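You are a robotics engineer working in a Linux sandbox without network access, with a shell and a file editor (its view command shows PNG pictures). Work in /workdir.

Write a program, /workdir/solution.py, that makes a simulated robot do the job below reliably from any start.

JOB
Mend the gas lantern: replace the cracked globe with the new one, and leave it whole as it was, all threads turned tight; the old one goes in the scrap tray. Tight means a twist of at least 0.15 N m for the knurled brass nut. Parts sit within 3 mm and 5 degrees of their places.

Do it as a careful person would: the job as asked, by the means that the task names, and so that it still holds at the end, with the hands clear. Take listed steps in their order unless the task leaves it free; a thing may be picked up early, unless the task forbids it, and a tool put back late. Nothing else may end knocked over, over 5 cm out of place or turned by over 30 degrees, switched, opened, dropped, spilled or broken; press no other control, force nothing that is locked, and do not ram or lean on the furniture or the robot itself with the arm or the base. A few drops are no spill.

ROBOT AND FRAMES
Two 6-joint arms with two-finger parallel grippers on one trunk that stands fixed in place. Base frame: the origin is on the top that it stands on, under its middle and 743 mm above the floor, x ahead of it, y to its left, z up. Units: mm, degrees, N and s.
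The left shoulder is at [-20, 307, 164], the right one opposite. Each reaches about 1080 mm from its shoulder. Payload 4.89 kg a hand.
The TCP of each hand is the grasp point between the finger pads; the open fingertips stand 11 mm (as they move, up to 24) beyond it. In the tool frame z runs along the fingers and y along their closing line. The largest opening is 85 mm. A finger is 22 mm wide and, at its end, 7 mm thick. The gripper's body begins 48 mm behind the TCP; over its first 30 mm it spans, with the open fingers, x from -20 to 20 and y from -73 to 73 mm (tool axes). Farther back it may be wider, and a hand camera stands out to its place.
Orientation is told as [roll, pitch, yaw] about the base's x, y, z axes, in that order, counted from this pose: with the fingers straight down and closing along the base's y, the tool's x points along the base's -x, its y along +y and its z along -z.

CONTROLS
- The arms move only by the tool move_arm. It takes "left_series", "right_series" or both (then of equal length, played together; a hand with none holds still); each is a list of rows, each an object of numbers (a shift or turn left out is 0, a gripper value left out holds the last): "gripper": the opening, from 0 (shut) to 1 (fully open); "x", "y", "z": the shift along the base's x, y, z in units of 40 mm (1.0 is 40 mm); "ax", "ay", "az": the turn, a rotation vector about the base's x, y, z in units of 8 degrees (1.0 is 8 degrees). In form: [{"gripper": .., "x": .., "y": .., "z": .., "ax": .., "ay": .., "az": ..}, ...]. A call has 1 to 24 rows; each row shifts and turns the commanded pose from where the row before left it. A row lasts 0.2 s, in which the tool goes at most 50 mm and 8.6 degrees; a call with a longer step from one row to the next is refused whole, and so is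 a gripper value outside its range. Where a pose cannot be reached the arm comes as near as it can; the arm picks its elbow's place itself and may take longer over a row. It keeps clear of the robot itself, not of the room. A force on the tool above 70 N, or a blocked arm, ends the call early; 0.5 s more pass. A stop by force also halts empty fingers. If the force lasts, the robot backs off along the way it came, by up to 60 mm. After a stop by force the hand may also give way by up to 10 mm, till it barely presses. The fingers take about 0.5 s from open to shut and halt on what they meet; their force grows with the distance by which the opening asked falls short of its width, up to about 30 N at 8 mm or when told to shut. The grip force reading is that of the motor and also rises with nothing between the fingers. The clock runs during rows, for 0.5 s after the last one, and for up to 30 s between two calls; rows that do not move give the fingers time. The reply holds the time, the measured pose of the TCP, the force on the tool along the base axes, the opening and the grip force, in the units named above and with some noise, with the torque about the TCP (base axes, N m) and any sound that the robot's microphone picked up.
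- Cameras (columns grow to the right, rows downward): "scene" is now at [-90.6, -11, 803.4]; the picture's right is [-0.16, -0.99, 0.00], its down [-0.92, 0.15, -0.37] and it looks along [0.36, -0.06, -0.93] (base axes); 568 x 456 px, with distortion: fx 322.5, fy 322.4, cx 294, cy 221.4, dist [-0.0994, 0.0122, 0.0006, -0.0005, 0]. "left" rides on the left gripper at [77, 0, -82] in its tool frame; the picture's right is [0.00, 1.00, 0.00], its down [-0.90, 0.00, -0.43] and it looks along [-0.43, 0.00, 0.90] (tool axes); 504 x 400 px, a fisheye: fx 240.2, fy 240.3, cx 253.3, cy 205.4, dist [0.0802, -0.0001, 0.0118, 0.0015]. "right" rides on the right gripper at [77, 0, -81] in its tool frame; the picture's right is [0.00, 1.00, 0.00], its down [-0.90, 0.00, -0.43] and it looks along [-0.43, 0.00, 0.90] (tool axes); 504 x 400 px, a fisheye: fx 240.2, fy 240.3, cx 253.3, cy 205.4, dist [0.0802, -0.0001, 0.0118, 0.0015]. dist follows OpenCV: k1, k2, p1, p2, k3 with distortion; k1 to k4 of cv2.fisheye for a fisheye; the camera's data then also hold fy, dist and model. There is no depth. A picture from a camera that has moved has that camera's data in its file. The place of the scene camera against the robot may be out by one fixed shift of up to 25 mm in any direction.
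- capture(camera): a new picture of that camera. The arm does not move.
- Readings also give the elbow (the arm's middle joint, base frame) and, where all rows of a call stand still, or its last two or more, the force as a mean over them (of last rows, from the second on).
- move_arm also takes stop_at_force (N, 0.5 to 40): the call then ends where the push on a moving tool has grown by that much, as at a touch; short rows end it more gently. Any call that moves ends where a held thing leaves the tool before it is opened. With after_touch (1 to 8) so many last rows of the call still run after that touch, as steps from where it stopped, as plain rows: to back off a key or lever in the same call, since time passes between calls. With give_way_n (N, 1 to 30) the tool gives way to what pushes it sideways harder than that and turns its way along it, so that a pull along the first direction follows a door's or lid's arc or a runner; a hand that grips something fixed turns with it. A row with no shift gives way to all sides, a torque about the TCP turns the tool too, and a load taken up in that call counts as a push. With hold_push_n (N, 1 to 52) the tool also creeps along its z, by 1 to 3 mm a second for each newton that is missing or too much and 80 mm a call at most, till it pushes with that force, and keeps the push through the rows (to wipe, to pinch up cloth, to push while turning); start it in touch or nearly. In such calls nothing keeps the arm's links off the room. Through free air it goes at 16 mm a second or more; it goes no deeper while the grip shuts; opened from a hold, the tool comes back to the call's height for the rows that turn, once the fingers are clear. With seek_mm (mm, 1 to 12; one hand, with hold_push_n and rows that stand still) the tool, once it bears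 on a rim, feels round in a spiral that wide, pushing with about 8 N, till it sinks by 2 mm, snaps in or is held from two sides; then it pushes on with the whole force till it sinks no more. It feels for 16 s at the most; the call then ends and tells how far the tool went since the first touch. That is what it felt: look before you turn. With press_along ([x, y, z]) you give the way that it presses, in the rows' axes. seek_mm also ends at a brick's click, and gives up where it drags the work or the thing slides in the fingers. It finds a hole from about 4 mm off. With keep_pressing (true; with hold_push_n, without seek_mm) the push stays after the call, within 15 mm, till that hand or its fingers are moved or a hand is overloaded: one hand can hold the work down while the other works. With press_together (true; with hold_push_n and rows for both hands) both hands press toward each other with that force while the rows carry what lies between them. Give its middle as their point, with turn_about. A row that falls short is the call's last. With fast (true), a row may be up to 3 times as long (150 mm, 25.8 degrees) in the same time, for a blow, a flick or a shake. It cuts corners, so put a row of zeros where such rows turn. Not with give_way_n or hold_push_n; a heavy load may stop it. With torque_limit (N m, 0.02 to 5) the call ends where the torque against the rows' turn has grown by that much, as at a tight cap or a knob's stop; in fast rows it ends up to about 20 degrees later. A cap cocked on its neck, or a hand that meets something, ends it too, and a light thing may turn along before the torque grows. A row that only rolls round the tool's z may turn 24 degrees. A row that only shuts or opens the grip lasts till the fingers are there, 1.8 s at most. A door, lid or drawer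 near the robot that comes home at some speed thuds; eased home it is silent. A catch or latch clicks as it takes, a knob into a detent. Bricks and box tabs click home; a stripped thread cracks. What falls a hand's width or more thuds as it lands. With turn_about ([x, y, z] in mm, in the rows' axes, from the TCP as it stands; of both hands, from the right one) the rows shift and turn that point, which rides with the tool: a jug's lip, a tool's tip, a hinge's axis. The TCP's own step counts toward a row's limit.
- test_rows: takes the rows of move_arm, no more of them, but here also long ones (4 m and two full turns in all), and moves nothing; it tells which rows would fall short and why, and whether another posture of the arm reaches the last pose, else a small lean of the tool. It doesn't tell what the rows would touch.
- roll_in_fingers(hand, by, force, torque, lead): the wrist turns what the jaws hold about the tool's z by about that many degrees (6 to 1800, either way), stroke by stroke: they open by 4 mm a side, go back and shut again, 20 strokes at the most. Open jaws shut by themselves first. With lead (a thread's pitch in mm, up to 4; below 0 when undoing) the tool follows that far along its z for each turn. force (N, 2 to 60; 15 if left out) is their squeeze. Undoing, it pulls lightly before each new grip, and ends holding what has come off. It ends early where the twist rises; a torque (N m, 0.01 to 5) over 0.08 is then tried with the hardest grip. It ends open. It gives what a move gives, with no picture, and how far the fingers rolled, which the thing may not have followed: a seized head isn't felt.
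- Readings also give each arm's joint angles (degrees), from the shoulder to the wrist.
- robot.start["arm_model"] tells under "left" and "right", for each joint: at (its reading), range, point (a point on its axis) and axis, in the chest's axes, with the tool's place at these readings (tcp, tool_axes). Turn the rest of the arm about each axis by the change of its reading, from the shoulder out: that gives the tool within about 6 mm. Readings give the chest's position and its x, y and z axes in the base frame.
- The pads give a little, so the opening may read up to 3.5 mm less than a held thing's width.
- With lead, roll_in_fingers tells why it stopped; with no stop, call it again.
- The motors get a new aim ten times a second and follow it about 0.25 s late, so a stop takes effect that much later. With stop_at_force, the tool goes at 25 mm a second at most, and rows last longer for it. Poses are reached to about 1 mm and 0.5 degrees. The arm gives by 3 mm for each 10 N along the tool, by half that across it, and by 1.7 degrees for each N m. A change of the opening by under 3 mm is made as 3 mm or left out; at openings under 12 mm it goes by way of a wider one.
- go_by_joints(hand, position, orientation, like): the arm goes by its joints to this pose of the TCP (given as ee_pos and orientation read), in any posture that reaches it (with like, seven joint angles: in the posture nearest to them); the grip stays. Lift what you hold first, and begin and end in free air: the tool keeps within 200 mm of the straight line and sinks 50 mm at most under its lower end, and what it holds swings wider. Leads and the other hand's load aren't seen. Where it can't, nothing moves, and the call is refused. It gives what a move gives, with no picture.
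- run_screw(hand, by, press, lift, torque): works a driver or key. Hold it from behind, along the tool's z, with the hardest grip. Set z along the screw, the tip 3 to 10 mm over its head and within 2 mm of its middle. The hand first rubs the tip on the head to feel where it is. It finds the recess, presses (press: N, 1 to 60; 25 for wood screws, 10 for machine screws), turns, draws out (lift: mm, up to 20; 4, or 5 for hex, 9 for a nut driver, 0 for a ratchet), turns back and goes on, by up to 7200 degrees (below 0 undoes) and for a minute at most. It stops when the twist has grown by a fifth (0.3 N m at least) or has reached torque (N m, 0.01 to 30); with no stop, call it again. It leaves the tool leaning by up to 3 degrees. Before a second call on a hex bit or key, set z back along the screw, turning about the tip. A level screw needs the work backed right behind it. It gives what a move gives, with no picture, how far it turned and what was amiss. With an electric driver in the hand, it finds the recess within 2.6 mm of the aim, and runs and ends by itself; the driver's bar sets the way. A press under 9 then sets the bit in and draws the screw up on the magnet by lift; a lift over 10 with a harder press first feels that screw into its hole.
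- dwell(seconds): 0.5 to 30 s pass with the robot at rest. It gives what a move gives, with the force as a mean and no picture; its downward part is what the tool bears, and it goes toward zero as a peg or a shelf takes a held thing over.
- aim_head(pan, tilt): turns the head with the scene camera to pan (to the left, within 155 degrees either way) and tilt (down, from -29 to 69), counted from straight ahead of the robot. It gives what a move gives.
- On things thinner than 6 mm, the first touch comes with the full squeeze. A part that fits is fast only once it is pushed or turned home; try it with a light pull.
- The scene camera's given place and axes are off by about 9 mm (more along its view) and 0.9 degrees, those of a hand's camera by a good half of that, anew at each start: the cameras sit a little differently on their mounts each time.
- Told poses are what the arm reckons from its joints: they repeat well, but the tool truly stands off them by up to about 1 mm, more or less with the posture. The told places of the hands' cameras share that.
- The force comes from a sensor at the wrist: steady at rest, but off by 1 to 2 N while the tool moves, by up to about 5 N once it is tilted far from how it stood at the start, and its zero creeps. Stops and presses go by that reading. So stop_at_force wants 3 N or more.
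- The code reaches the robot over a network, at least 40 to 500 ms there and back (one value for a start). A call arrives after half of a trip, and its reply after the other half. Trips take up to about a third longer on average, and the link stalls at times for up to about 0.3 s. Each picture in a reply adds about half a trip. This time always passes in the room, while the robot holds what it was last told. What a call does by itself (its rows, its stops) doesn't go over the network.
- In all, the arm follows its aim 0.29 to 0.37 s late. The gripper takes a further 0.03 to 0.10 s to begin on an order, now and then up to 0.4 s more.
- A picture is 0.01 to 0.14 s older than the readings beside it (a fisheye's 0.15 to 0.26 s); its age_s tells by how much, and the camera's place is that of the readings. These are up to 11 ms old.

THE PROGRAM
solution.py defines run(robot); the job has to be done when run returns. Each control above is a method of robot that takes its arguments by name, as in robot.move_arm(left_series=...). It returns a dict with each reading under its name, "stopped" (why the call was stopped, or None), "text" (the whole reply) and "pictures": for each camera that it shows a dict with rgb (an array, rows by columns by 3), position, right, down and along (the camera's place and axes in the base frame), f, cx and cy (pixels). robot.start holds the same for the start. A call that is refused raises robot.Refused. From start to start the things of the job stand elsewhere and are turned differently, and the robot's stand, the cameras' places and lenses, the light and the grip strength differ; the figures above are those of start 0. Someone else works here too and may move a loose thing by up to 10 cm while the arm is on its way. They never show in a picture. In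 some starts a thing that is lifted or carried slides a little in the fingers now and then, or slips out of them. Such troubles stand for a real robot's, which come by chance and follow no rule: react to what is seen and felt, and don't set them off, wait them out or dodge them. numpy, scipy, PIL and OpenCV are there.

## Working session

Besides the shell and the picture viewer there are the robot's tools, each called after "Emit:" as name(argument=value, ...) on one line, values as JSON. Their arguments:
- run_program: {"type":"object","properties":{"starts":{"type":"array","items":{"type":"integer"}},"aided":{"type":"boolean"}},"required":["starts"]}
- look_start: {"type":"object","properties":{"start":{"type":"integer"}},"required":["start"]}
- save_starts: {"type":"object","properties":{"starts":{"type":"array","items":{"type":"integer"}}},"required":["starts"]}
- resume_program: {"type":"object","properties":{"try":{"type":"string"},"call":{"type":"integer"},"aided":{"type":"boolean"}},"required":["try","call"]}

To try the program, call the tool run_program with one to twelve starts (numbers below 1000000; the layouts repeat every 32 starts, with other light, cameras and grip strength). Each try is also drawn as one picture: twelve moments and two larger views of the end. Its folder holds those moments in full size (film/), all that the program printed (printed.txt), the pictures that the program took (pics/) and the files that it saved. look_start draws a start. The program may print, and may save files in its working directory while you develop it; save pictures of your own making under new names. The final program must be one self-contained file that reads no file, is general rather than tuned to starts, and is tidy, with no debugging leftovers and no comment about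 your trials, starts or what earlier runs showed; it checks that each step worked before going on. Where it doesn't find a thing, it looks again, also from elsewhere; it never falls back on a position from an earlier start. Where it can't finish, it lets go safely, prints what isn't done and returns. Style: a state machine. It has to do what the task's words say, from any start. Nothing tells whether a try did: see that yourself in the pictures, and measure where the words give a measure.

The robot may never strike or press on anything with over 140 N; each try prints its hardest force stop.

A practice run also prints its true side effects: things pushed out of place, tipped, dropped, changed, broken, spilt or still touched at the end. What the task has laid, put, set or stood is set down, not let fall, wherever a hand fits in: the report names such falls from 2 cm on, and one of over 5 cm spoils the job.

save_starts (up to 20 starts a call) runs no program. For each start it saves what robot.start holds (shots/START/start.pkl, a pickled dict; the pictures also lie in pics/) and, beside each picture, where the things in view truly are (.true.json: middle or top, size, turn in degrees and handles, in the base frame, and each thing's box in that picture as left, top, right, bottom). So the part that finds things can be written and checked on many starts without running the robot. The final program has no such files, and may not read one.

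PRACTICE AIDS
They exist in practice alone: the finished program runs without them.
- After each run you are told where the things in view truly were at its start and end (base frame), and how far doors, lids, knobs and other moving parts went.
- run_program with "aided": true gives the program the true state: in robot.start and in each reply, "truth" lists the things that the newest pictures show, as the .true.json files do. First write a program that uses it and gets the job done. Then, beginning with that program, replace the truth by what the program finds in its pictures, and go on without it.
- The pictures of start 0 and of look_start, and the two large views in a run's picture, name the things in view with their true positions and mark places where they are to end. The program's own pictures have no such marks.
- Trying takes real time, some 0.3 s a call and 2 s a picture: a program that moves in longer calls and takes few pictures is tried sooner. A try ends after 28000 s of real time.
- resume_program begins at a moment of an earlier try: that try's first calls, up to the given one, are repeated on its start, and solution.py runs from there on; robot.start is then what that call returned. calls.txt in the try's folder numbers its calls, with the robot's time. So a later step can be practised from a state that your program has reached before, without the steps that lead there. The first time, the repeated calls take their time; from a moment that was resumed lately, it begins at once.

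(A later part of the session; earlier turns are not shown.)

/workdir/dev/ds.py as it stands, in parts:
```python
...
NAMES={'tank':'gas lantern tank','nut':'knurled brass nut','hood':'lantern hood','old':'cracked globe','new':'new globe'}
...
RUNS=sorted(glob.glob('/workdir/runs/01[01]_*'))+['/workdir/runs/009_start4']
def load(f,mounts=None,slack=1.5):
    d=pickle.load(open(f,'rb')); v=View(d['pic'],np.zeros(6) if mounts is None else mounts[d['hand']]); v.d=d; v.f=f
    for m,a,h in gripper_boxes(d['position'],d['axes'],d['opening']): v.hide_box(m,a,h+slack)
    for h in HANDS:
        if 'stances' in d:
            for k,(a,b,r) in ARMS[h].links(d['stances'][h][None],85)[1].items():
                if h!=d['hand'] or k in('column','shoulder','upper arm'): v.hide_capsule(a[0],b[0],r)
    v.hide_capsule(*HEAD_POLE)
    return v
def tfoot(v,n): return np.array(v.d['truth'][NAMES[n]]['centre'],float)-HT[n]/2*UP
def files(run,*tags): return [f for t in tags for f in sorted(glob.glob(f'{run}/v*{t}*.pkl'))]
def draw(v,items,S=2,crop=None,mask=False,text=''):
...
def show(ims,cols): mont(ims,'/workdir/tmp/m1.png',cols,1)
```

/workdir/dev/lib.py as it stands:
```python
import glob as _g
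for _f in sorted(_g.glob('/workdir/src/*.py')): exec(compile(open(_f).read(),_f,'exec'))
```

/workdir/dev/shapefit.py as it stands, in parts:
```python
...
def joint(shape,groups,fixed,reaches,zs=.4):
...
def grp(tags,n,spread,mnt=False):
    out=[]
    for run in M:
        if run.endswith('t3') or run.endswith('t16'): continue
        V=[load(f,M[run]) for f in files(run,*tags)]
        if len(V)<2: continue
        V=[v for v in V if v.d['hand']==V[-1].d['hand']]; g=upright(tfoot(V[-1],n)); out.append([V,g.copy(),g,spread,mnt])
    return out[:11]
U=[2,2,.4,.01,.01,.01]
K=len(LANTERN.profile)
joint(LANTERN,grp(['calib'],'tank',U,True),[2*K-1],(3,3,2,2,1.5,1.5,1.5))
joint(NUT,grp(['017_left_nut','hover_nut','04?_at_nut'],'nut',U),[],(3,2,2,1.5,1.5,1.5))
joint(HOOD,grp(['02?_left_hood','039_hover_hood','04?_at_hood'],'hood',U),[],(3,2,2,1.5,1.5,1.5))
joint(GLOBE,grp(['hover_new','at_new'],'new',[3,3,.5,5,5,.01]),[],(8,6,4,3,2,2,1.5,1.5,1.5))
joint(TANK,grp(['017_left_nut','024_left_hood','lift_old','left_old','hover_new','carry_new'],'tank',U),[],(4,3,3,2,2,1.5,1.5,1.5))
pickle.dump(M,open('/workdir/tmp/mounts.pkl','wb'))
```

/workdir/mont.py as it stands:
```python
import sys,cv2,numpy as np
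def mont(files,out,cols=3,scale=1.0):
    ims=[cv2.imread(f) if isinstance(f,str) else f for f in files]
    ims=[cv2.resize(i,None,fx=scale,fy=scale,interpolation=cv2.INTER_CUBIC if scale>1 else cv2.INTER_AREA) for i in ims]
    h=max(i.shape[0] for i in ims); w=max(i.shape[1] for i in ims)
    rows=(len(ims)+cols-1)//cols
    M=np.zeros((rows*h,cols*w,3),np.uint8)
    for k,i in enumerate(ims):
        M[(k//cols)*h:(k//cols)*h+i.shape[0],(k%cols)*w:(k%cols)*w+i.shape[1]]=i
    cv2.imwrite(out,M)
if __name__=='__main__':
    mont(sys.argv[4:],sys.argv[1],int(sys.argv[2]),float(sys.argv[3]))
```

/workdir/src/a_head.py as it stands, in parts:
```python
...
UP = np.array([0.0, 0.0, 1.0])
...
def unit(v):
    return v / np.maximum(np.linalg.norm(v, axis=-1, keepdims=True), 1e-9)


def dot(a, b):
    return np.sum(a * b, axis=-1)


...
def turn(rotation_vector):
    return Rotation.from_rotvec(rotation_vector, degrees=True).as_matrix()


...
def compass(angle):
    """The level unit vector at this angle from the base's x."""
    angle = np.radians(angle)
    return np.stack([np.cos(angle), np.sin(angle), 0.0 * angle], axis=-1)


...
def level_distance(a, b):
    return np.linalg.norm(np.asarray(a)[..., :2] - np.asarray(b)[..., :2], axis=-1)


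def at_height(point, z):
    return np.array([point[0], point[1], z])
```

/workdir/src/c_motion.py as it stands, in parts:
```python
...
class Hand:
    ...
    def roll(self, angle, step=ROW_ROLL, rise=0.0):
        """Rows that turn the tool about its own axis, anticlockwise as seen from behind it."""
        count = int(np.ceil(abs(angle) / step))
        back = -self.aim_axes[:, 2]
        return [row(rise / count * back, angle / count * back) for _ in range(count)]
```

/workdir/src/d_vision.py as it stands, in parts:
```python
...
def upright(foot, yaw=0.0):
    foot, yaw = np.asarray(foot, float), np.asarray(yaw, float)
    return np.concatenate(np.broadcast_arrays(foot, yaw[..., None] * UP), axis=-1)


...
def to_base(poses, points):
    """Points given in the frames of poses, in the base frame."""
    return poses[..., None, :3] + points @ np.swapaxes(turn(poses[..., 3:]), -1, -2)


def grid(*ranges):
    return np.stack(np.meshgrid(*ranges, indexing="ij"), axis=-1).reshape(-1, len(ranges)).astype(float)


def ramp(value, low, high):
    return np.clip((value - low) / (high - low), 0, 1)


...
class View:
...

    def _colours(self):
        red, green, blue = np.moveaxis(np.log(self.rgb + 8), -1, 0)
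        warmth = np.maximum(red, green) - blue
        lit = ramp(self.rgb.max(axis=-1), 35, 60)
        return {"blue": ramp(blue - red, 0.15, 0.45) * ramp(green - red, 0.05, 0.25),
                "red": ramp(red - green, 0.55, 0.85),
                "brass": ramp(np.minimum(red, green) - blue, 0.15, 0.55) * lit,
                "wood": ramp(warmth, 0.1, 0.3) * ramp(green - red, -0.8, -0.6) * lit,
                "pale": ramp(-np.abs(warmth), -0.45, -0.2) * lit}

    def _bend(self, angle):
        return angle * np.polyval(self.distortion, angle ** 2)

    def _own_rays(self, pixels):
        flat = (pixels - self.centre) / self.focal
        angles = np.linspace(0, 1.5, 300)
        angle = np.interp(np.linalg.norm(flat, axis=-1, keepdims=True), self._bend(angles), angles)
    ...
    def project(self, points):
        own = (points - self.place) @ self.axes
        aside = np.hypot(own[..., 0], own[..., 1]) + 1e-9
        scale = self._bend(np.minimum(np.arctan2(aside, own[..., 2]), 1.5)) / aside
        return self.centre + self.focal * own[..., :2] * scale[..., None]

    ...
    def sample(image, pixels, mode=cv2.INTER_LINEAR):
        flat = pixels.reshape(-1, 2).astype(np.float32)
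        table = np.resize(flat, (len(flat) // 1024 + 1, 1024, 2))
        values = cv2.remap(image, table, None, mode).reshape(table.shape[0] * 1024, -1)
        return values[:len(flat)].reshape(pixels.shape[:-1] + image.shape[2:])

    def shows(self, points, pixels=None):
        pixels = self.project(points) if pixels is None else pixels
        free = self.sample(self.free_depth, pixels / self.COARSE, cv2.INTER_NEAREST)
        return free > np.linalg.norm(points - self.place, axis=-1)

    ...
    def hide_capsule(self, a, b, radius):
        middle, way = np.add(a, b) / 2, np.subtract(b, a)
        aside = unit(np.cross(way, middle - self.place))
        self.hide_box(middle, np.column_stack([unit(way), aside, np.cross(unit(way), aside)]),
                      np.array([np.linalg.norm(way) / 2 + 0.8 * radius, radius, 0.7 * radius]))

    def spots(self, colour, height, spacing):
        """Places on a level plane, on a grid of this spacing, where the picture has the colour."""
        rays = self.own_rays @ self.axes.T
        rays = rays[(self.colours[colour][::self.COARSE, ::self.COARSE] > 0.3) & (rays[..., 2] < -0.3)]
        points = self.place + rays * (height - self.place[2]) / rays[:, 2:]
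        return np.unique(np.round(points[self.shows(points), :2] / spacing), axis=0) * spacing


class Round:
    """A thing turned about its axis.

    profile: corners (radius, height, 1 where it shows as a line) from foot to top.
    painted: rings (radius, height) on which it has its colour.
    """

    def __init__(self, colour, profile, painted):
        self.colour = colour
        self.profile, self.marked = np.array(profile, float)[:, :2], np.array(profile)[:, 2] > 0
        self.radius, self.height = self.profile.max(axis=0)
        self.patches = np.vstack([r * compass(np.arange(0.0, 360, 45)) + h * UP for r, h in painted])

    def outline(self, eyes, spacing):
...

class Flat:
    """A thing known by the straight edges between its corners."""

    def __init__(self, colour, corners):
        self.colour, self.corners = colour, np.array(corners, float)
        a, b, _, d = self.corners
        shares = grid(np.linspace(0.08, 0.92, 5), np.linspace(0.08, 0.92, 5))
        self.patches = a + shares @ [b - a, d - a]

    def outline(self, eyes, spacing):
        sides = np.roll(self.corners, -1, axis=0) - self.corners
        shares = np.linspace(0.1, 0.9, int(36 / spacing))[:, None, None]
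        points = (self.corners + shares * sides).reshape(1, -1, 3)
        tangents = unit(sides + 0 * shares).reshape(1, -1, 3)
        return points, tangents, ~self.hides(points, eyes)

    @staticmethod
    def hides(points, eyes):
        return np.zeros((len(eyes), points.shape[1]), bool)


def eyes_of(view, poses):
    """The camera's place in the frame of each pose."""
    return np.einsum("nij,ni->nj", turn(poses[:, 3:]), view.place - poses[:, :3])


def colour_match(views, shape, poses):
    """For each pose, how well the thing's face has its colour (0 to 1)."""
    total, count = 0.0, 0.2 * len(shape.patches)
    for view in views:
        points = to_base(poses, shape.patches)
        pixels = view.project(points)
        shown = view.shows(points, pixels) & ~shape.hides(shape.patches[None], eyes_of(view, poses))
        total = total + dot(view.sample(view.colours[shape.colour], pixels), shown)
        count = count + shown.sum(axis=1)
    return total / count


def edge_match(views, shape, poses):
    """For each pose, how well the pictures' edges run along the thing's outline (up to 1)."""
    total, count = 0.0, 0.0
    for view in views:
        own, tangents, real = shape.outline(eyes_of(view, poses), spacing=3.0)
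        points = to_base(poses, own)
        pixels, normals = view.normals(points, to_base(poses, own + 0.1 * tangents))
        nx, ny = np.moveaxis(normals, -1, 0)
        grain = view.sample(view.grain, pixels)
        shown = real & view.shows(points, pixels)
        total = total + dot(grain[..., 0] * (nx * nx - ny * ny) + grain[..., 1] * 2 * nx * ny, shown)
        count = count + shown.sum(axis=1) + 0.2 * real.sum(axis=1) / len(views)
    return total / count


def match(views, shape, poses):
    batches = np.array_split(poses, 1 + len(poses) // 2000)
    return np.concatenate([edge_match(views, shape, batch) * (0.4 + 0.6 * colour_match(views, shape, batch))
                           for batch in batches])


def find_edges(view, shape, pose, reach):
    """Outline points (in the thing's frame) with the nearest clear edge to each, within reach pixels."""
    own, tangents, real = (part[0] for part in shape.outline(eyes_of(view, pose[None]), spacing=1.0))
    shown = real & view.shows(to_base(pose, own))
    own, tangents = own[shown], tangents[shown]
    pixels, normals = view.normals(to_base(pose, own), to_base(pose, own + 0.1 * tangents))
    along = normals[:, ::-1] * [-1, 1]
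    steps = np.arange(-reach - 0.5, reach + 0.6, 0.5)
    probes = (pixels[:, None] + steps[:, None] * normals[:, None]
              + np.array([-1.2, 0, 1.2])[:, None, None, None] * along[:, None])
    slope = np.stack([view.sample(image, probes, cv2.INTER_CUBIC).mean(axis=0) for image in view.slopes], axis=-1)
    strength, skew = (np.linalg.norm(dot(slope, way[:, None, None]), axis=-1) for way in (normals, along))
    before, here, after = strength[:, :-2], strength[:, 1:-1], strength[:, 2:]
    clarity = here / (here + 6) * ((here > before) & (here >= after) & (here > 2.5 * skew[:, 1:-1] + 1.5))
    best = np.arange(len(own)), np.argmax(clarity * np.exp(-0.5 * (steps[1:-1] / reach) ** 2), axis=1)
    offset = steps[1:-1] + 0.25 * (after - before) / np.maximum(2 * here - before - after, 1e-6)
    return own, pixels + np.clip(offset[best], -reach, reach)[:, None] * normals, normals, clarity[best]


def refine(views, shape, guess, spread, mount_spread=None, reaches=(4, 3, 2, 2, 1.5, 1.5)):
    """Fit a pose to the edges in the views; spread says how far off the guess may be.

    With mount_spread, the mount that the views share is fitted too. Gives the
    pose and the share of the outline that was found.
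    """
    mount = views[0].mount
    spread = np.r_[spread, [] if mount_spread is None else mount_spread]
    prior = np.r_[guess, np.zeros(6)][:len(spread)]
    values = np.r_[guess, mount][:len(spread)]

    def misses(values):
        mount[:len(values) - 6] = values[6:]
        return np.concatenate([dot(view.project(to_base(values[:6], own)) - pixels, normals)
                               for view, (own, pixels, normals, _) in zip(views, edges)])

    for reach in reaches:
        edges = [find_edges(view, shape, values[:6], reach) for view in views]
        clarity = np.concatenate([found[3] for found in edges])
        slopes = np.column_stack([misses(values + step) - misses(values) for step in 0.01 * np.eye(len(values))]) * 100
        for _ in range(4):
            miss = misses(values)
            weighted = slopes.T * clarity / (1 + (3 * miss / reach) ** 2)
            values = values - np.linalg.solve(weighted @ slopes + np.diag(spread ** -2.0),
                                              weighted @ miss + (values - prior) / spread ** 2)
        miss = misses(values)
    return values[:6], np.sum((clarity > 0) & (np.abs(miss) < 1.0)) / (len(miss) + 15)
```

View /workdir/tmp/m1.png

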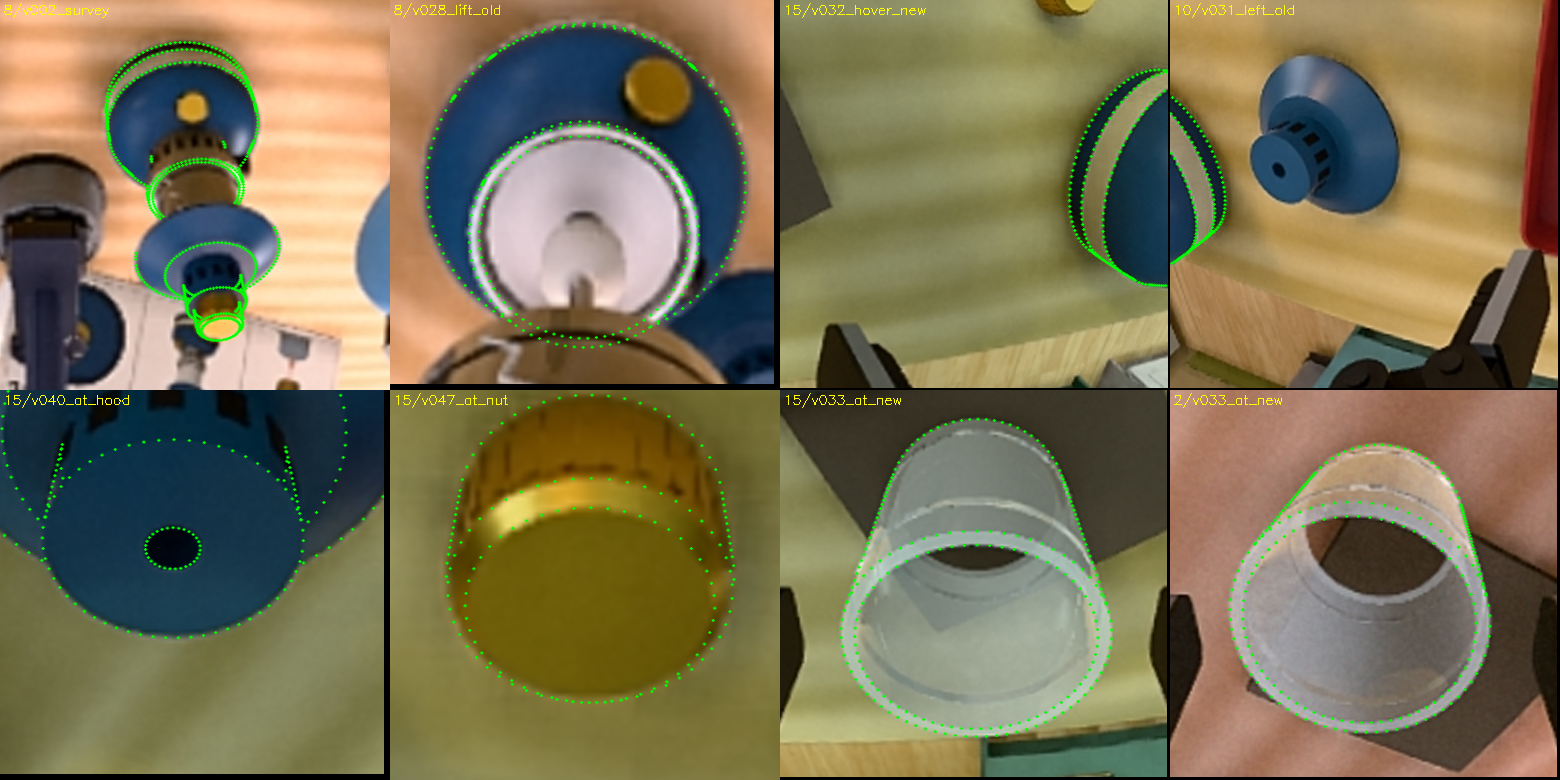

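```bash
cd /workdir/dev && python - <<'E'
s=open('shapefit.py').read()
s=s[:s.index('U=[2,2')]+'''U=[2,2,.4,.01,.01,.01]
K=len(LANTERN.profile)
joint(LANTERN,grp(['calib','012_at_nut'],'tank',[2,2,.01,.01,.01,.01],True),[2*K-5],(3,2,2,1.5,1.5,1.5))
U=[2,2,3,.01,.01,.01]
joint(NUT,grp(['017_left_nut','hover_nut','04?_at_nut'],'nut',U),[7],(3,2,2,1.5,1.5,1.5))
joint(HOOD,grp(['02?_left_hood','039_hover_hood','04?_at_hood'],'hood',U),[10,11],(3,2,2,1.5,1.5,1.5))
G=grp(['hover_new','at_new'],'new',[3,3,2,5,5,.01])
for g in G: g[1]=refine(g[0],GLOBE,g[1],g[3],reaches=(8,6,4,3,2,2))[0]
joint(GLOBE,G,[4,5],(2,2,1.5,1.5,1.5))
joint(GLOBE,grp(['hover_old','at_old'],'old',U),[4,5],(2,2,1.5,1.5,1.5))
joint(TANK,grp(['017_left_nut','024_left_hood','lift_old','left_old','hover_new','carry_new'],'tank',U),[],(2,2,1.5,1.5,1.5))
pickle.dump(M,open('/workdir/tmp/mounts.pkl','wb'))
'''
open('shapefit.py','w').write(s)
E
python shapefit.py
```

```text
[56.96  1.42] [0.07 0.96] 1665 0.72
[56.83 10.77] [0.09 0.99] 612 0.99
[57.58 26.78] [0.07 0.96] 1279 0.98
[57.78 38.51] [0.06 0.56] 2402 0.95
[50. 53.] [1. 1.] 0 0.0
[28. 62.] [1. 1.] 0 0.0
[27.81 64.03] [0.88 1.  ] 2 0.33
[34. 97.] [1. 1.] 0 0.0
[ 34. 105.] [1. 1.] 0 0.0
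[ 31. 105.] [1. 1.] 0 0.0
[ 47.48 162.18] [0.05 0.34] 2591 0.73
[ 47.41 163.13] [0.05 0.15] 4026 0.95
[ 29.64 176.13] [0.04 0.15] 4867 0.57
[ 20.2  182.78] [0.09 0.85] 354 0.54
[ 18.66 202.  ] [0.03 0.  ] 3615 0.41
[ 14.06 203.46] [0.06 0.83] 330 0.37
[ 13.89 215.65] [0.05 0.97] 192 0.7
[ 13.81 217.26] [0.02 0.11] 3408 0.77
[ 12.11 220.58] [0.02 0.11] 3773 0.53
pose-truth [ 0.05  0.11 -0.   -0.    0.   -0.  ] [0.27 0.41 0.   0.   0.   0.  ]
[14.35  0.96] [0.05 0.16] 759 0.88
[14.48 12.08] [0.05 0.71] 138 0.83
[13.98 15.7 ] [0.03 0.07] 1656 0.73
[11.85 18.  ] [0.03 0.  ] 1617 0.67
pose-truth [ 0.31  0.04  0.02  0.   -0.   -0.  ] [0.26 0.58 0.72 0.   0.   0.  ]
[47.    0.76] [0.22 0.94] 107 0.86
[47.5   3.15] [0.03 0.07] 2656 0.9
[29.73 16.18] [0.03 0.11] 1767 0.61
[19.63 22.38] [0.07 0.8 ] 220 0.22
[18.76 42.  ] [0.02 0.  ] 1947 0.71
[ 3.88 42.  ] [0.02 0.  ] 1023 0.86
pose-truth [ 0.11  0.02 -0.06 -0.   -0.   -0.  ] [0.49 0.37 0.81 0.   0.   0.  ]
[29.02  1.03] [0.08 0.33] 578 0.86
[28.83 70.  ] [0.04 0.  ] 1584 0.86
[25.68 70.  ] [0.04 0.  ] 1496 0.86
pose-truth [-0.73  1.24 -0.16  1.59  1.39 -0.  ] [1.54 1.8  1.1  2.56 2.53 0.  ]
[28.82 -1.28] [0.07 0.37] 594 0.52
[28.77 70.  ] [0.04 0.  ] 1584 0.72
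[25.78 70.  ] [0.04 0.  ] 1496 0.58
pose-truth [-0.01  0.2  -0.61 -0.   -0.    0.  ] [0.43 0.49 0.46 0.   0.   0.  ]
[58.13 -0.06] [0.08 0.4 ] 1167 0.7
[58.44 10.67] [0.06 0.39] 1293 0.69
[58.44 27.38] [0.05 0.39] 1302 0.8
[58.08 37.33] [0.08 0.51] 1212 0.72
[51.32 52.71] [0.52 0.72] 92 0.15
[27.99 62.  ] [0.48 0.98] 13 0.14
[27.5  64.08] [0.26 0.93] 44 0.2
[33.92 97.98] [0.11 0.87] 386 0.93
[ 34.25 104.31] [0.04 0.39] 1581 0.67
[ 31. 105.] [1. 1.] 0 0.0
pose-truth [-0.07  0.27  0.74  0.    0.   -0.  ] [0.42 0.44 0.59 0.   0.   0.  ]
```

```bash
cd /workdir && cat > src/e_things.py <<'E'


# ------------------------------------------------------- things of the job

def lifted(corners, height):
    return [(r, h + height, marked) for r, h, marked in corners]


NUT_PROFILE = [(14.3, 1, 0), (14.3, 12, 0), (13.9, 15.5, 1), (12, 18.2, 1)]
HOOD_PROFILE = [(47.3, 1, 0), (47.5, 3.1, 0), (29.7, 16.2, 1), (19.5, 22.4, 0), (18.7, 42, 1), (3.9, 42, 1)]
GLOBE_PROFILE = [(29, 0.5, 0), (28.8, 70, 1), (25.7, 70, 1)]
TANK_PROFILE = [(58, 0.5, 0), (58.3, 11, 1), (58.3, 28, 1), (58, 38, 0), (50, 53, 0), (28, 62, 0),
                (34, 98, 0), (34.2, 105, 1), (31, 105, 1)]

NUT = Round("brass", NUT_PROFILE, [(4, 18.2), (10, 18.2), (14.5, 8)])
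HOOD = Round("blue", HOOD_PROFILE, [(42, 8), (25, 20), (12, 42)])
GLOBE = Round("pale", GLOBE_PROFILE, [(27.3, 70), (29, 50), (29, 20)])
TANK = Round("blue", TANK_PROFILE, [(55, 45), (45, 56)])
LANTERN = Round("blue", TANK_PROFILE + lifted(HOOD_PROFILE[:-1], 160) + lifted(NUT_PROFILE, 202),
                [(55, 45), (45, 56), (42, 168), (25, 180)])
TRAY = Flat("red", [(-70, -70, 28), (70, -70, 28), (70, 70, 28), (-70, 70, 28)])
LEAFLET = Flat("pale", [(-210, -96, 0), (210, -96, 0), (210, 27, 265), (-210, 27, 265)])
E
cd dev && cat > t3.py <<'E'
from ds import *
M=pickle.load(open('/workdir/tmp/mounts.pkl','rb'))
def leaf(run):
    for f in files(run,'')[::-1]:
        T=pickle.load(open(f,'rb'))['truth']
        if 'lantern leaflet' not in T: return None
        l=T['lantern leaflet']; return upright(at_height(l['centre'],T[NAMES['tank']]['foot_top_z'][0]),l['yaw'])
if __name__=='__main__':
  ims=[]
  for run in RUNS: print(run[-8:],leaf(run),len(files(run,'survey')))
  for run,tags in (('010_start6',('000_','001_','002_','003_')),('010_start11',('000_','001_','002_','003_')),('010_start7',('001_','003_')),('010_start20',('001_','003_'))):
    run='/workdir/runs/'+run
    for f in files(run,*tags):
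        v=load(f,M[run]); ims.append(draw(v,[(LEAFLET,leaf(run))],0.8))
  show(ims,4)
E
python t3.py
```

```text
_start11 [453.  -9.  -2.  -0.  -0. -82.] 6
_start20 [ 173. -260.   -3.    0.    0.  130.] 6
_start27 [-234.  -62.   -1.    0.    0.   85.] 6
0_start3 [-248.   68.   -5.    0.    0.   83.] 6
0_start6 [461. 103.  -3.  -0.  -0. -65.] 6
0_start7 [234. 297.  -5.   0.   0.  52.] 6
1_start0 [-201. -227.   -3.    0.    0.  111.] 6
1_start1 [-213. -164.   -1.    0.    0.  103.] 6
_start10 [-190. -109.   -3.    0.    0.   78.] 6
_start12 [-180. -140.   -7.    0.    0.   91.] 6
_start13 None 6
_start14 [-175.  -21.   -1.    0.    0.  100.] 6
_start15 [-251.   84.  -10.    0.    0.   95.] 6
_start16 [-206.  117.   -6.    0.    0.  100.] 6
1_start2 [-247.  -97.   -1.    0.    0.   78.] 6
1_start5 [-245.   16.   -3.    0.    0.   79.] 6
1_start8 [-247. -126.   -6.    0.    0.   65.] 6
1_start9 [-215. -181.   -8.    0.    0.   80.] 6
9_start4 [-172.   26.   -4.    0.    0.   98.] 6
```

View /workdir/tmp/m1.png

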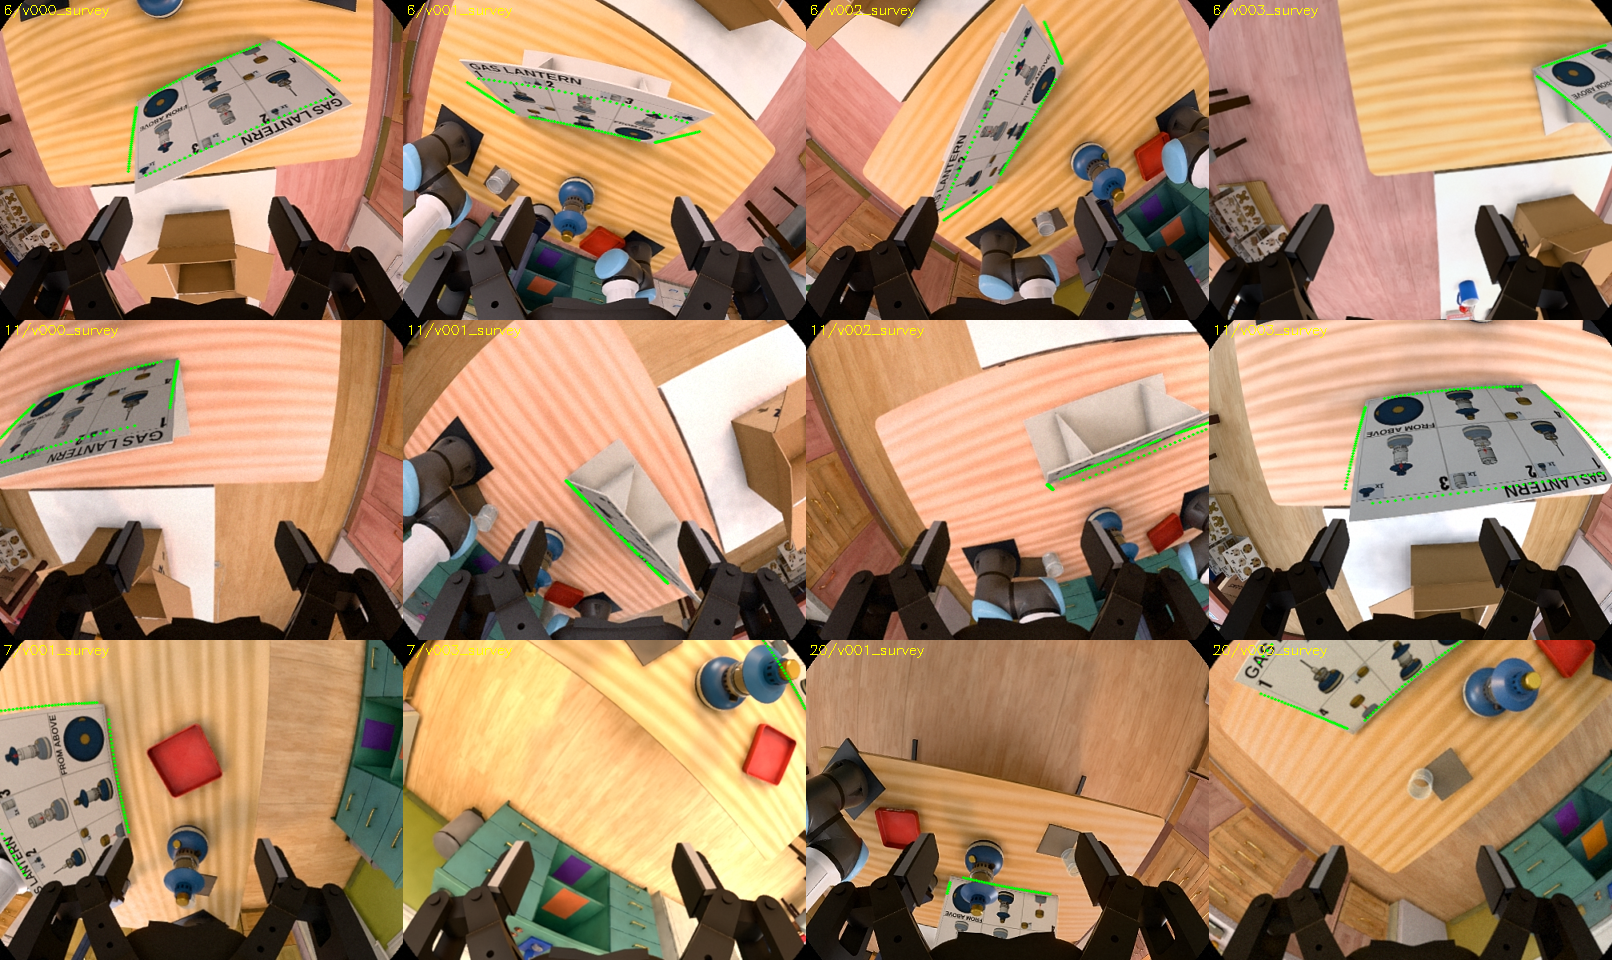

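```bash
cd /workdir/dev && cat > t4.py <<'E'
from t3 import *
S=0; Y=np.arange(20,100,3.); Z=np.arange(225,290,3.); G=[]
for run in RUNS:
    L=leaf(run)
    if L is None or run.endswith('t3'): continue
    V=[load(f,M[run]) for f in files(run,'survey','calib')]; V=[v for v in V if np.any(v.mount) and v.shows(to_base(L,LEAFLET.patches)).mean()>.4][:3]
    if V: G.append((V,L))
S=np.array([[sum(edge_match(V,Flat('pale',[(-210,-96,0),(210,-96,0),(210,y,z),(-210,y,z)]),L[None])[0] for V,L in G[:8]) for z in Z] for y in Y])
i,j=np.unravel_index(S.argmax(),S.shape); y,z=Y[i],Z[j]; print(y,z,S.max()/8)
ims=[]
for V,L in G[:8]:
    v=V[0]; u,w=np.meshgrid(np.arange(-230,230.),np.linspace(1.1,-.1,360)); P=np.stack([u,-96+w*(y+96),w*z],-1)
    im=v.sample(v.rgb,v.project(to_base(L,P.reshape(-1,3))).reshape(360,460,2))[:,:,::-1].astype(np.uint8).copy(); cv2.rectangle(im,(20,30),(440,330),(0,255,0)); ims.append(im)
print(pickle.load(open(files(RUNS[0],'')[-1],'rb'))['truth']['lantern leaflet'])
show(ims[:6],3)
E
python t4.py
```

```text
53.0 264.0 0.6530368204372766
{'name': 'lantern leaflet', 'centre': [453.0, -9.0, 131.0], 'size': [420.0, 193.0, 265.0], 'yaw': -82.0, 'tilt': 0, 'foot_top_z': [-2.0, 263.0]}
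```

View /workdir/tmp/m1.png

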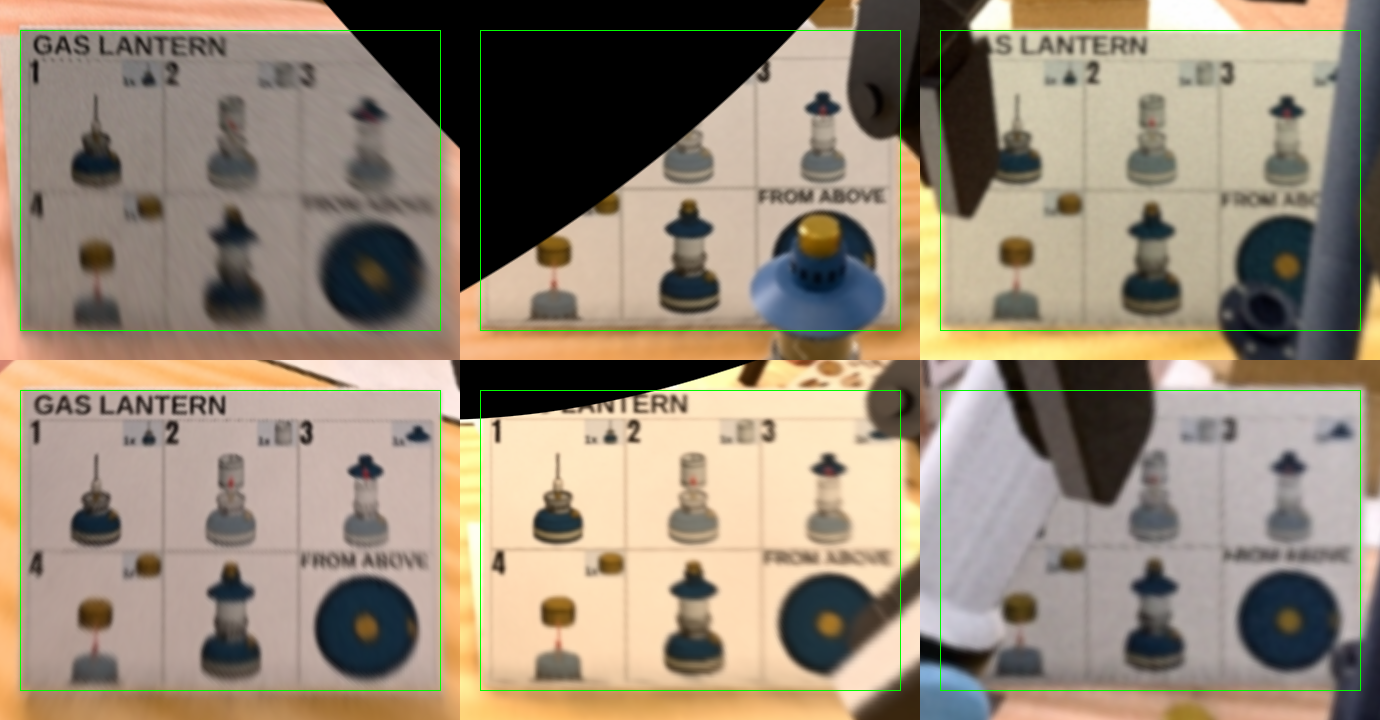

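```bash
cd /workdir
cd dev && cat > t5.py <<'E'
from t3 import *
def col(v,P):
    P=P[v.shows(P)]; c=v.sample(v.rgb,v.project(P)); l=np.log(c+8); return np.column_stack([l[:,0]-l[:,1],l[:,1]-l[:,2],c.max(1)])
f=lambda a:'%5.2f %5.2f %3d'%tuple(np.median(a,0))
print('r-g g-b max: table | hood | nut | tray | new | post')
for run in RUNS:
    if run not in M or run.endswith('t3'): continue
    V=[load(x,M[run]) for x in files(run,'calib')]; v=V[0]; z0=tfoot(v,'tank')[2]; T=v.d['truth']
    sets=[grid(np.arange(0,250,10),np.arange(-300,300,10),[z0]),to_base(upright(tfoot(v,'hood')),HOOD.patches[:16]),to_base(upright(tfoot(v,'nut')),NUT.patches),to_base(upright(at_height(T['lantern scrap']['top'],z0),T['lantern scrap']['yaw']),TRAY.patches),to_base(upright(tfoot(v,'new')),GLOBE.patches),grid([0,20,40],[-10,10],[z0+100])]
    print(run[-3:],' | '.join(f(np.vstack([col(v,P) for v in V])) for P in sets))
E
python t5.py
```

```text
r-g g-b max: table | hood | nut | tray | new | post
t11  0.32  0.19 209 | -0.58 -0.30  92 |  0.32  0.85 134 |  1.52  0.63 121 |  0.13  0.10 138 | -0.13 -0.34  41
t20  0.29  0.38 160 | -0.33 -0.31 105 |  0.23  1.04 141 |  1.42  0.38 148 |  0.15  0.18 189 | -0.04 -0.27  40
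t27  0.22  0.55 211 | -0.41 -0.23 108 |  0.20  1.01 155 |  1.30  0.27 167 |  0.04  0.12 159 | -0.12 -0.21  45
rt6  0.30  0.45 206 | -0.44 -0.34 107 |  0.30  0.95 164 |  1.44  0.84 150 |  0.13  0.08 155 | -0.07 -0.33  51
rt7  0.07  0.36 254 | -0.38 -0.17 123 |  0.31  1.18 216 |  1.15  0.24 246 |  0.12  0.21 238 |  0.31  0.12 108
rt0  0.25  0.16 175 | -0.48 -0.33 101 |  0.19  0.85 129 |  1.08  0.25 148 |  0.07  0.03 174 | -0.06 -0.27  57
rt1  0.13  0.19 152 | -0.62 -0.24  95 |  0.12  1.13 125 |  1.19  0.57 132 | -0.06  0.10 153 | -0.17 -0.25  44
t10  0.17  0.39 181 | -0.47 -0.29 104 |  0.23  0.95 149 |  1.15  0.09 145 |  0.05  0.07 145 | -0.07 -0.25  52
t12  0.14  0.41 150 | -0.45 -0.21  86 |  0.23  0.95 147 |  1.21  0.52 138 |  0.04  0.16 159 |  0.03 -0.11  48
t14  0.17  0.43 194 | -0.60 -0.28  96 |  0.24  1.17 142 |  1.13  0.40 135 |  0.04  0.12 184 | -0.01 -0.23  48
t15  0.01  0.37 152 | -0.68 -0.25  95 |  0.12  1.09 147 |  1.12  0.06 145 | -0.06  0.08 142 | -0.12 -0.23  52
t16  0.12  0.35 172 | -0.50 -0.38  96 |  0.20  1.21 135 |  1.17  0.28 135 |  0.00  0.03 132 | -0.06 -0.30  45
rt2  0.31  0.16 169 | -0.44 -0.36 105 |  0.23  0.88 158 |  1.12  0.42 142 |  0.06  0.03 182 | -0.09 -0.32  56
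rt5  0.20  0.28 155 | -0.49 -0.27  98 |  0.20  1.21 133 |  1.19  0.50 132 |  0.03  0.09 168 |  0.01 -0.15  49
rt8  0.30  0.28 193 | -0.43 -0.36 104 |  0.23  1.14 146 |  1.27  0.44 156 |  0.08  0.01 154 | -0.03 -0.35  52
rt9  0.18  0.59 208 | -0.38 -0.29  94 |  0.26  0.93 153 |  0.99  0.50 172 |  0.08  0.08 142 |  0.00 -0.17  59
rt4  0.32  0.28 204 | -0.52 -0.38  95 |  0.27  0.90 139 |  1.28  0.77 173 |  0.13  0.05 172 | -0.05 -0.36  58
```

```bash
cd /workdir && python - <<'E'
s=open('src/d_vision.py').read()
a=s.index('    def _colours(self):'); b=s.index('    def _bend')
s=s[:a]+'''    def _colours(self):
        """Maps from 0 to 1 of the colours that matter, some of them judged against the table's wood."""
        red, green, blue = np.moveaxis(np.log(self.rgb + 8), -1, 0)
        tints = np.dstack([red - green, green - blue, np.maximum(red, green)])
        desk = self.sample(tints, self.project(grid(range(-100, 500, 15), range(-400, 400, 15), [0])))
        warm = (desk[:, 0] + desk[:, 1] > 0.25) & (desk[:, 0] < 0.6)
        redder, yellower, lighter = np.moveaxis(tints - np.median(desk[warm | ~warm.any()], axis=0), -1, 0)
        return {"blue": ramp(green - red, 0.05, 0.25) * ramp(blue - green, 0, 0.12),
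                "red": ramp(red - green, 0.55, 0.85),
                "brass": ramp(yellower, 0.08, 0.3) * ramp(red - green, 0.8, 0.6),
                "pale": (ramp(redder + yellower, -0.03, -0.18) * ramp(blue - red, 0.4, 0.2)
                         * ramp(lighter, -1.0, -0.6)),
                "wood": ramp(np.hypot(redder, yellower), 0.3, 0.15) * ramp(lighter, -0.7, -0.4),
                "shade": cv2.GaussianBlur(self.rgb[..., 0], (0, 0), 2.0)}

'''+s[b:]
a=s.index('class Round:'); b=s.index('    def __init__(self, colour, profile')
s=s[:a]+'''def eyes_of(view, poses):
    """The camera's place in the frame of each pose."""
    return np.einsum("nij,ni->nj", turn(poses[:, 3:]), view.place - poses[:, :3])


class Shape:
    """How a thing looks: patches of its colour, and an outline that subclasses give."""

    def __init__(self, colour, patches):
        self.colour, self.patches = colour, patches

    def hides(self, points, eyes):
        return np.zeros((len(eyes), points.shape[1]), bool)

    def read_patches(self, view, poses):
        points = to_base(poses, self.patches)
        pixels = view.project(points)
        shown = view.shows(points, pixels) & ~self.hides(self.patches[None], eyes_of(view, poses))
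        return view.sample(view.colours[self.colour], pixels), shown

    def face_match(self, views, poses):
        """For each pose, how well the thing's face has its colour (0 to 1)."""
        total, count = 0.0, 0.1 * len(self.patches)
        for view in views:
            values, shown = self.read_patches(view, poses)
            total, count = total + dot(values, shown), count + shown.sum(axis=1)
        return total / count

    def edge_match(self, views, poses):
        """For each pose, how well the pictures' edges run along the thing's outline (up to 1)."""
        total, count = 0.0, 0.0
        for view in views:
            own, tangents, real = self.outline(eyes_of(view, poses), spacing=3.0)
            points = to_base(poses, own)
            pixels, normals = view.normals(points, to_base(poses, own + 0.1 * tangents))
            nx, ny = np.moveaxis(normals, -1, 0)
            grain = view.sample(view.grain, pixels)
            shown = real & view.shows(points, pixels)
            total = total + dot(grain[..., 0] * (nx * nx - ny * ny) + grain[..., 1] * 2 * nx * ny, shown)
            count = count + shown.sum(axis=1) + 0.2 * real.sum(axis=1) / len(views)
        return total / count

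    def match(self, views, poses):
        return self.edge_match(views, poses) * (0.4 + 0.6 * self.face_match(views, poses))


class Round(Shape):
    """A thing turned about its axis.

    profile: corners (radius, height, 1 where it shows as a line) from foot to top.
    painted: rings (radius, height) on which it has its colour.
    """

'''+s[b:]
s=s.replace('''        self.colour = colour
        self.profile, self.marked''','''        super().__init__(colour, np.vstack([r * compass(np.arange(0.0, 360, 45)) + h * UP for r, h in painted]))
        self.profile, self.marked''').replace('''        self.patches = np.vstack([r * compass(np.arange(0.0, 360, 45)) + h * UP for r, h in painted])
''','')
a=s.index('class Flat:'); b=s.index('def find_edges')
s=s[:a]+'''class Flat(Shape):
    """A rectangle, given by its corners; shares places patches on it."""

    def __init__(self, colour, corners, shares):
        self.corners = np.array(corners, float)
        super().__init__(colour, self.corners[0] + shares @ (self.corners[[1, 3]] - self.corners[0]))

    def outline(self, eyes, spacing):
        sides = np.roll(self.corners, -1, axis=0) - self.corners
        shares = np.linspace(0.1, 0.9, int(36 / spacing))[:, None, None]
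        points = (self.corners + shares * sides).reshape(1, -1, 3)
        return points, unit(sides + 0 * shares).reshape(1, -1, 3), np.ones((len(eyes), points.shape[1]), bool)


class Print(Flat):
    """A printed sheet, known by where it has ink and where bare paper."""

    def __init__(self, corners, size, ink, paper):
        super().__init__("shade", corners, np.vstack([ink, paper]) / size)
        self.pattern = np.r_[np.zeros(len(ink)), np.ones(len(paper))]

    def hides(self, points, eyes):
        front = unit(np.cross(*(self.corners[[1, 3]] - self.corners[0])))
        return np.repeat(unit(eyes - self.corners.mean(axis=0)) @ front[:, None] < 0.2, points.shape[1], axis=1)

    def face_match(self, views, poses):
        total, count = 0.0, 0.6
        for view in views:
            values, shown = self.read_patches(view, poses)
            share = shown / (shown.sum(axis=1, keepdims=True) + 1e-6)
            seen, printed = (shown * (v - dot(v, share)[:, None]) for v in (values, self.pattern))
            weight = dot(printed, printed) / (len(self.pattern) * self.pattern.var())
            contrast = np.sqrt(dot(seen, seen) + 200 * shown.sum(axis=1) + 1)
            total, count = total + weight * dot(seen, unit(printed)) / contrast, count + weight
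        return total / count

    def match(self, views, poses):
        return self.face_match(views, poses) + 0.3 * self.edge_match(views, poses)


'''+s[b:]
s=s.replace('''    With mount_spread, the mount that the views share is fitted too. Gives the
    pose and the share of the outline that was found.
''','''    With mount_spread, the mount that the views share is fitted too.
''').replace('''        miss = misses(values)
    return values[:6], np.sum((clarity > 0) & (np.abs(miss) < 1.0)) / (len(miss) + 15)
''','''    return values[:6]


def best_of(poses, rate, views, count):
    scores = np.concatenate([rate(views, batch) for batch in np.array_split(poses, 1 + len(poses) // 2000)])
    return poses[np.argsort(-scores)[:count]]


def search(views, shape, poses, play, spread):
    """The pose that fits best, near one of these, and its score.

    play: how far the truth may lie from the nearest of the poses.
    spread: how far the last fit to the edges may move it.
    """
    if not len(poses):
        return None, 0.0
    poses = best_of(poses, shape.face_match, views, 4000)
    scatter = np.random.default_rng(0).uniform(-1, 1, (4, 30, 24, 6))
    scatter[:, :, 0] = 0
    for offsets, scale in zip(scatter, (1, 0.7, 0.45, 0.25)):
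        poses = best_of(poses, shape.match, views, 30)
        poses = (poses[:, None] + scale * offsets[:len(poses)] * play).reshape(-1, 6)
    pose = best_of(poses, shape.match, views, 1)[0]
    if spread is not None:
        pose = refine(views, shape, pose, spread)
    return pose, shape.match(views, pose[None])[0]
''')
open('src/d_vision.py','w').write(s)
s=open('src/e_things.py').read()
s=s[:s.index('TRAY = ')]+'''TRAY = Flat("red", [(-70, -70, 28), (70, -70, 28), (70, 70, 28), (-70, 70, 28)],
            grid(np.linspace(0.06, 0.94, 5), np.linspace(0.06, 0.94, 5)))
LEAFLET = Print([(-210, -96, 0), (210, -96, 0), (210, 53, 264), (-210, 53, 264)], (420, 300),
                ink=[(107, 63), (167, 63), (122, 37), (152, 37), (122, 89), (152, 89), (-12, 38), (12, 38),
                     (1, 100), (-144, 163), (-124, 163), (135, 221), (-135, 77), (-160, 285), (-100, 285),
                     (-40, 285)],
                paper=np.vstack([grid((-185, -70, 60), (25, 80, 160, 215)), grid((40, 110, 180), [287]),
                                 grid((-100, 95, 185), (175, 205))]))
'''
open('src/e_things.py','w').write(s)
E
cd dev && sed -i 's/    v.hide_capsule(\*HEAD_POLE)/    v.hide_capsule(*HEAD_POLE[:2],22+slack); v.hide_box(np.array([-28.,0,85]),np.eye(3),np.array([98,33,23.])); v.hide_box(np.array([0.,0,25]),np.eye(3),np.array([42,42,35.]))/' ds.py && cat > t6.py <<'E'
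from t3 import *
for run in RUNS:
    V=[load(x,None,8) for x in (files(run,'000_','002_','003_','005_') if '011_' in run else files(run,'survey'))]; T=V[-1].d['truth']; t=time.time()
    R=[]
    for v in V:
        xy=v.spots('blue',175,8); p,s=search([v],LANTERN,upright(np.column_stack([xy,np.full(len(xy),-5.)])),[6,6,14,0,0,0],None)
        R.append((s,p))
    R.sort(key=lambda r:-r[0]); foot=tfoot(V[-1],'tank')
    out=' '.join('%.2f:%3d'%(s,level_distance(p,foot)) for s,p in R[:4] if p is not None); t1=time.time()
    for v in V: v.hide_capsule(foot+40*UP,foot+175*UP,55)
    G=grid(range(-400,700,20),range(-500,501,20),[-5],range(-180,180,8))
    p,s=search(V,LEAFLET,upright(G[:,:3],G[:,3]),[14,14,5,0,0,5],None); t2=time.time()
    L=leaf(run)
    far=G[(level_distance(G,p)>70)]
    p2,s2=search(V,LEAFLET,upright(far[:,:3],far[:,3]),[14,14,5,0,0,5],None)
    print(run[-3:],out,'%.1fs'%(t1-t),'| leaflet',(p-(0 if L is None else L))[[0,1,2,5]].round(),'%.2f second %.2f %.1fs'%(s,s2,t2-t1),flush=True)
E
python t6.py
```

```text
t11 0.17:320 0.12: 29 0.09:236 0.07:413 5.9s | leaflet [  27. -199.    1.    0.] 0.91 second 0.54 3.0s
t20 0.50:  5 0.45:  5 0.43: 10 0.37: 11 6.1s | leaflet [-131.  152.    4.    1.] 0.70 second 0.63 3.0s
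t27 0.23: 39 0.07:274 0.04:301 0.04:443 5.5s | leaflet [ 296. -332.   -7.    2.] 0.52 second 0.47 2.9s
rt3 0.42: 17 0.33:  5 0.17: 46 0.14: 26 6.1s | leaflet [367. 164.   1.  13.] 0.61 second 0.57 3.2s
rt6 0.42:  9 0.42:  7 0.16:272 0.09:296 6.2s | leaflet [  86. -183.   -4.   -0.] 0.81 second 0.51 3.2s
rt7 0.49: 10 0.46:  9 0.42:  8 0.40: 13 6.5s | leaflet [118. 161.  -6.   2.] 0.76 second 0.67 3.3s
rt0 0.39:  1 0.39: 16 0.37: 13 0.07:359 4.3s | leaflet [-97. 184.  -6.   3.] 0.57 second 0.51 2.2s
rt1 0.41:  6 0.40: 11 0.05:509 0.04:135 4.1s | leaflet [-34. 220.  -5.  -5.] 0.54 second 0.51 2.2s
t10 0.49:  9 0.43: 14 0.42: 20 0.23: 14 4.5s | leaflet [ 542. -101.    6. -155.] 0.51 second 0.50 2.2s
t12 0.36: 12 0.34: 19 0.05:515 3.0s | leaflet [256. 567.   7.  -9.] 0.54 second 0.49 2.2s
t13 0.55:  9 0.48: 12 0.43: 10 0.42:  4 4.5s | leaflet [-159.  349.   -6.   77.] 0.70 second 0.61 2.2s
t14 0.54:  5 0.49: 11 0.45:  4 0.39: 10 4.4s | leaflet [-41. 223.   4.   1.] 0.73 second 0.61 2.2s
t15 0.62:  5 0.54:  9 0.40: 14 0.39: 19 4.7s | leaflet [-20. 234.   5.  -5.] 0.70 second 0.62 2.3s
t16 0.41:  2 0.34:  3 0.28: 20 0.07: 99 4.4s | leaflet [-21. 199.   1.  -4.] 0.65 second 0.58 2.2s
rt2 0.33:  5 0.33: 11 0.04:731 0.03:500 4.2s | leaflet [  6. 191.  -5.  11.] 0.49 second 0.48 2.3s
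rt5 0.59:  2 0.49: 15 0.34: 10 0.11: 42 4.5s | leaflet [ 26. 225.  -2.   2.] 0.69 second 0.61 2.3s
rt8 0.36: 13 0.35: 22 0.34: 11 0.04:533 4.4s | leaflet [712. 198.  -4. -89.] 0.53 second 0.52 2.3s
rt9 0.44:  3 0.34: 14 0.30: 20 0.08:110 4.6s | leaflet [ 42. 204.  10.  -1.] 0.55 second 0.54 2.4s
rt4 0.44:  3 0.40: 19 0.10: 32 0.08:320 6.4s | leaflet [  5. 203.   1.  -3.] 0.54 second 0.49 3.5s
```

```bash
cd /workdir && python - <<'E'
s=open('src/e_things.py').read()
s=s[:s.index('LEAFLET = ')]+'''LEAFLET = Print([(-210, -96, 0), (210, -96, 0), (210, 53, 264), (-210, 53, 264)], (420, 300),
                ink=[(317, 63), (377, 63), (332, 37), (362, 37), (332, 89), (362, 89), (198, 38), (222, 38),
                     (211, 100), (66, 163), (86, 163), (345, 221), (75, 77), (50, 285), (110, 285), (170, 285)],
                paper=np.vstack([grid((25, 140, 270), (25, 80, 160, 215)), grid((250, 320, 390), [287]),
                                 grid((110, 305, 395), (175, 205))]))
'''
open('src/e_things.py','w').write(s)
E
cd dev; python t6.py | cut -d'|' -f2
```

```text
 leaflet [-0. -3.  0.  0.] 1.00 second 0.55 3.2s
 leaflet [-1.  4.  2.  1.] 0.87 second 0.67 3.1s
 leaflet [ 436. -217.   -9. -132.] 0.52 second 0.48 3.2s
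 leaflet [ 339. -360.    4.  -61.] 0.61 second 0.55 3.2s
 leaflet [ 1.  2. -2. -0.] 0.96 second 0.53 3.3s
 leaflet [-6.  2. -5. -1.] 0.88 second 0.69 3.1s
 leaflet [-9. -1. -8. -0.] 0.71 second 0.52 2.1s
 leaflet [-3. -6. -5. -1.] 0.62 second 0.52 2.2s
 leaflet [ 5. -3. -3. -3.] 0.59 second 0.49 2.1s
 leaflet [-1. -0. -4. -4.] 0.62 second 0.57 2.1s
 leaflet [-203.  140.   -6.   75.] 0.77 second 0.57 2.1s
 leaflet [-1. 10.  5.  0.] 0.82 second 0.58 2.1s
 leaflet [-16.   7.   8.  -2.] 0.79 second 0.61 2.0s
 leaflet [-5. -2. -5. -2.] 0.78 second 0.57 2.0s
 leaflet [-18.  -1.  -4.   0.] 0.56 second 0.45 2.2s
 leaflet [ 1.  9. -1.  1.] 0.75 second 0.53 2.2s
 leaflet [-30.  16.   7.  -1.] 0.60 second 0.50 2.2s
 leaflet [-11.  -0.  -1.  -5.] 0.70 second 0.58 2.2s
 leaflet [ 351. -270.    4. -106.] 0.54 second 0.53 3.1s
```

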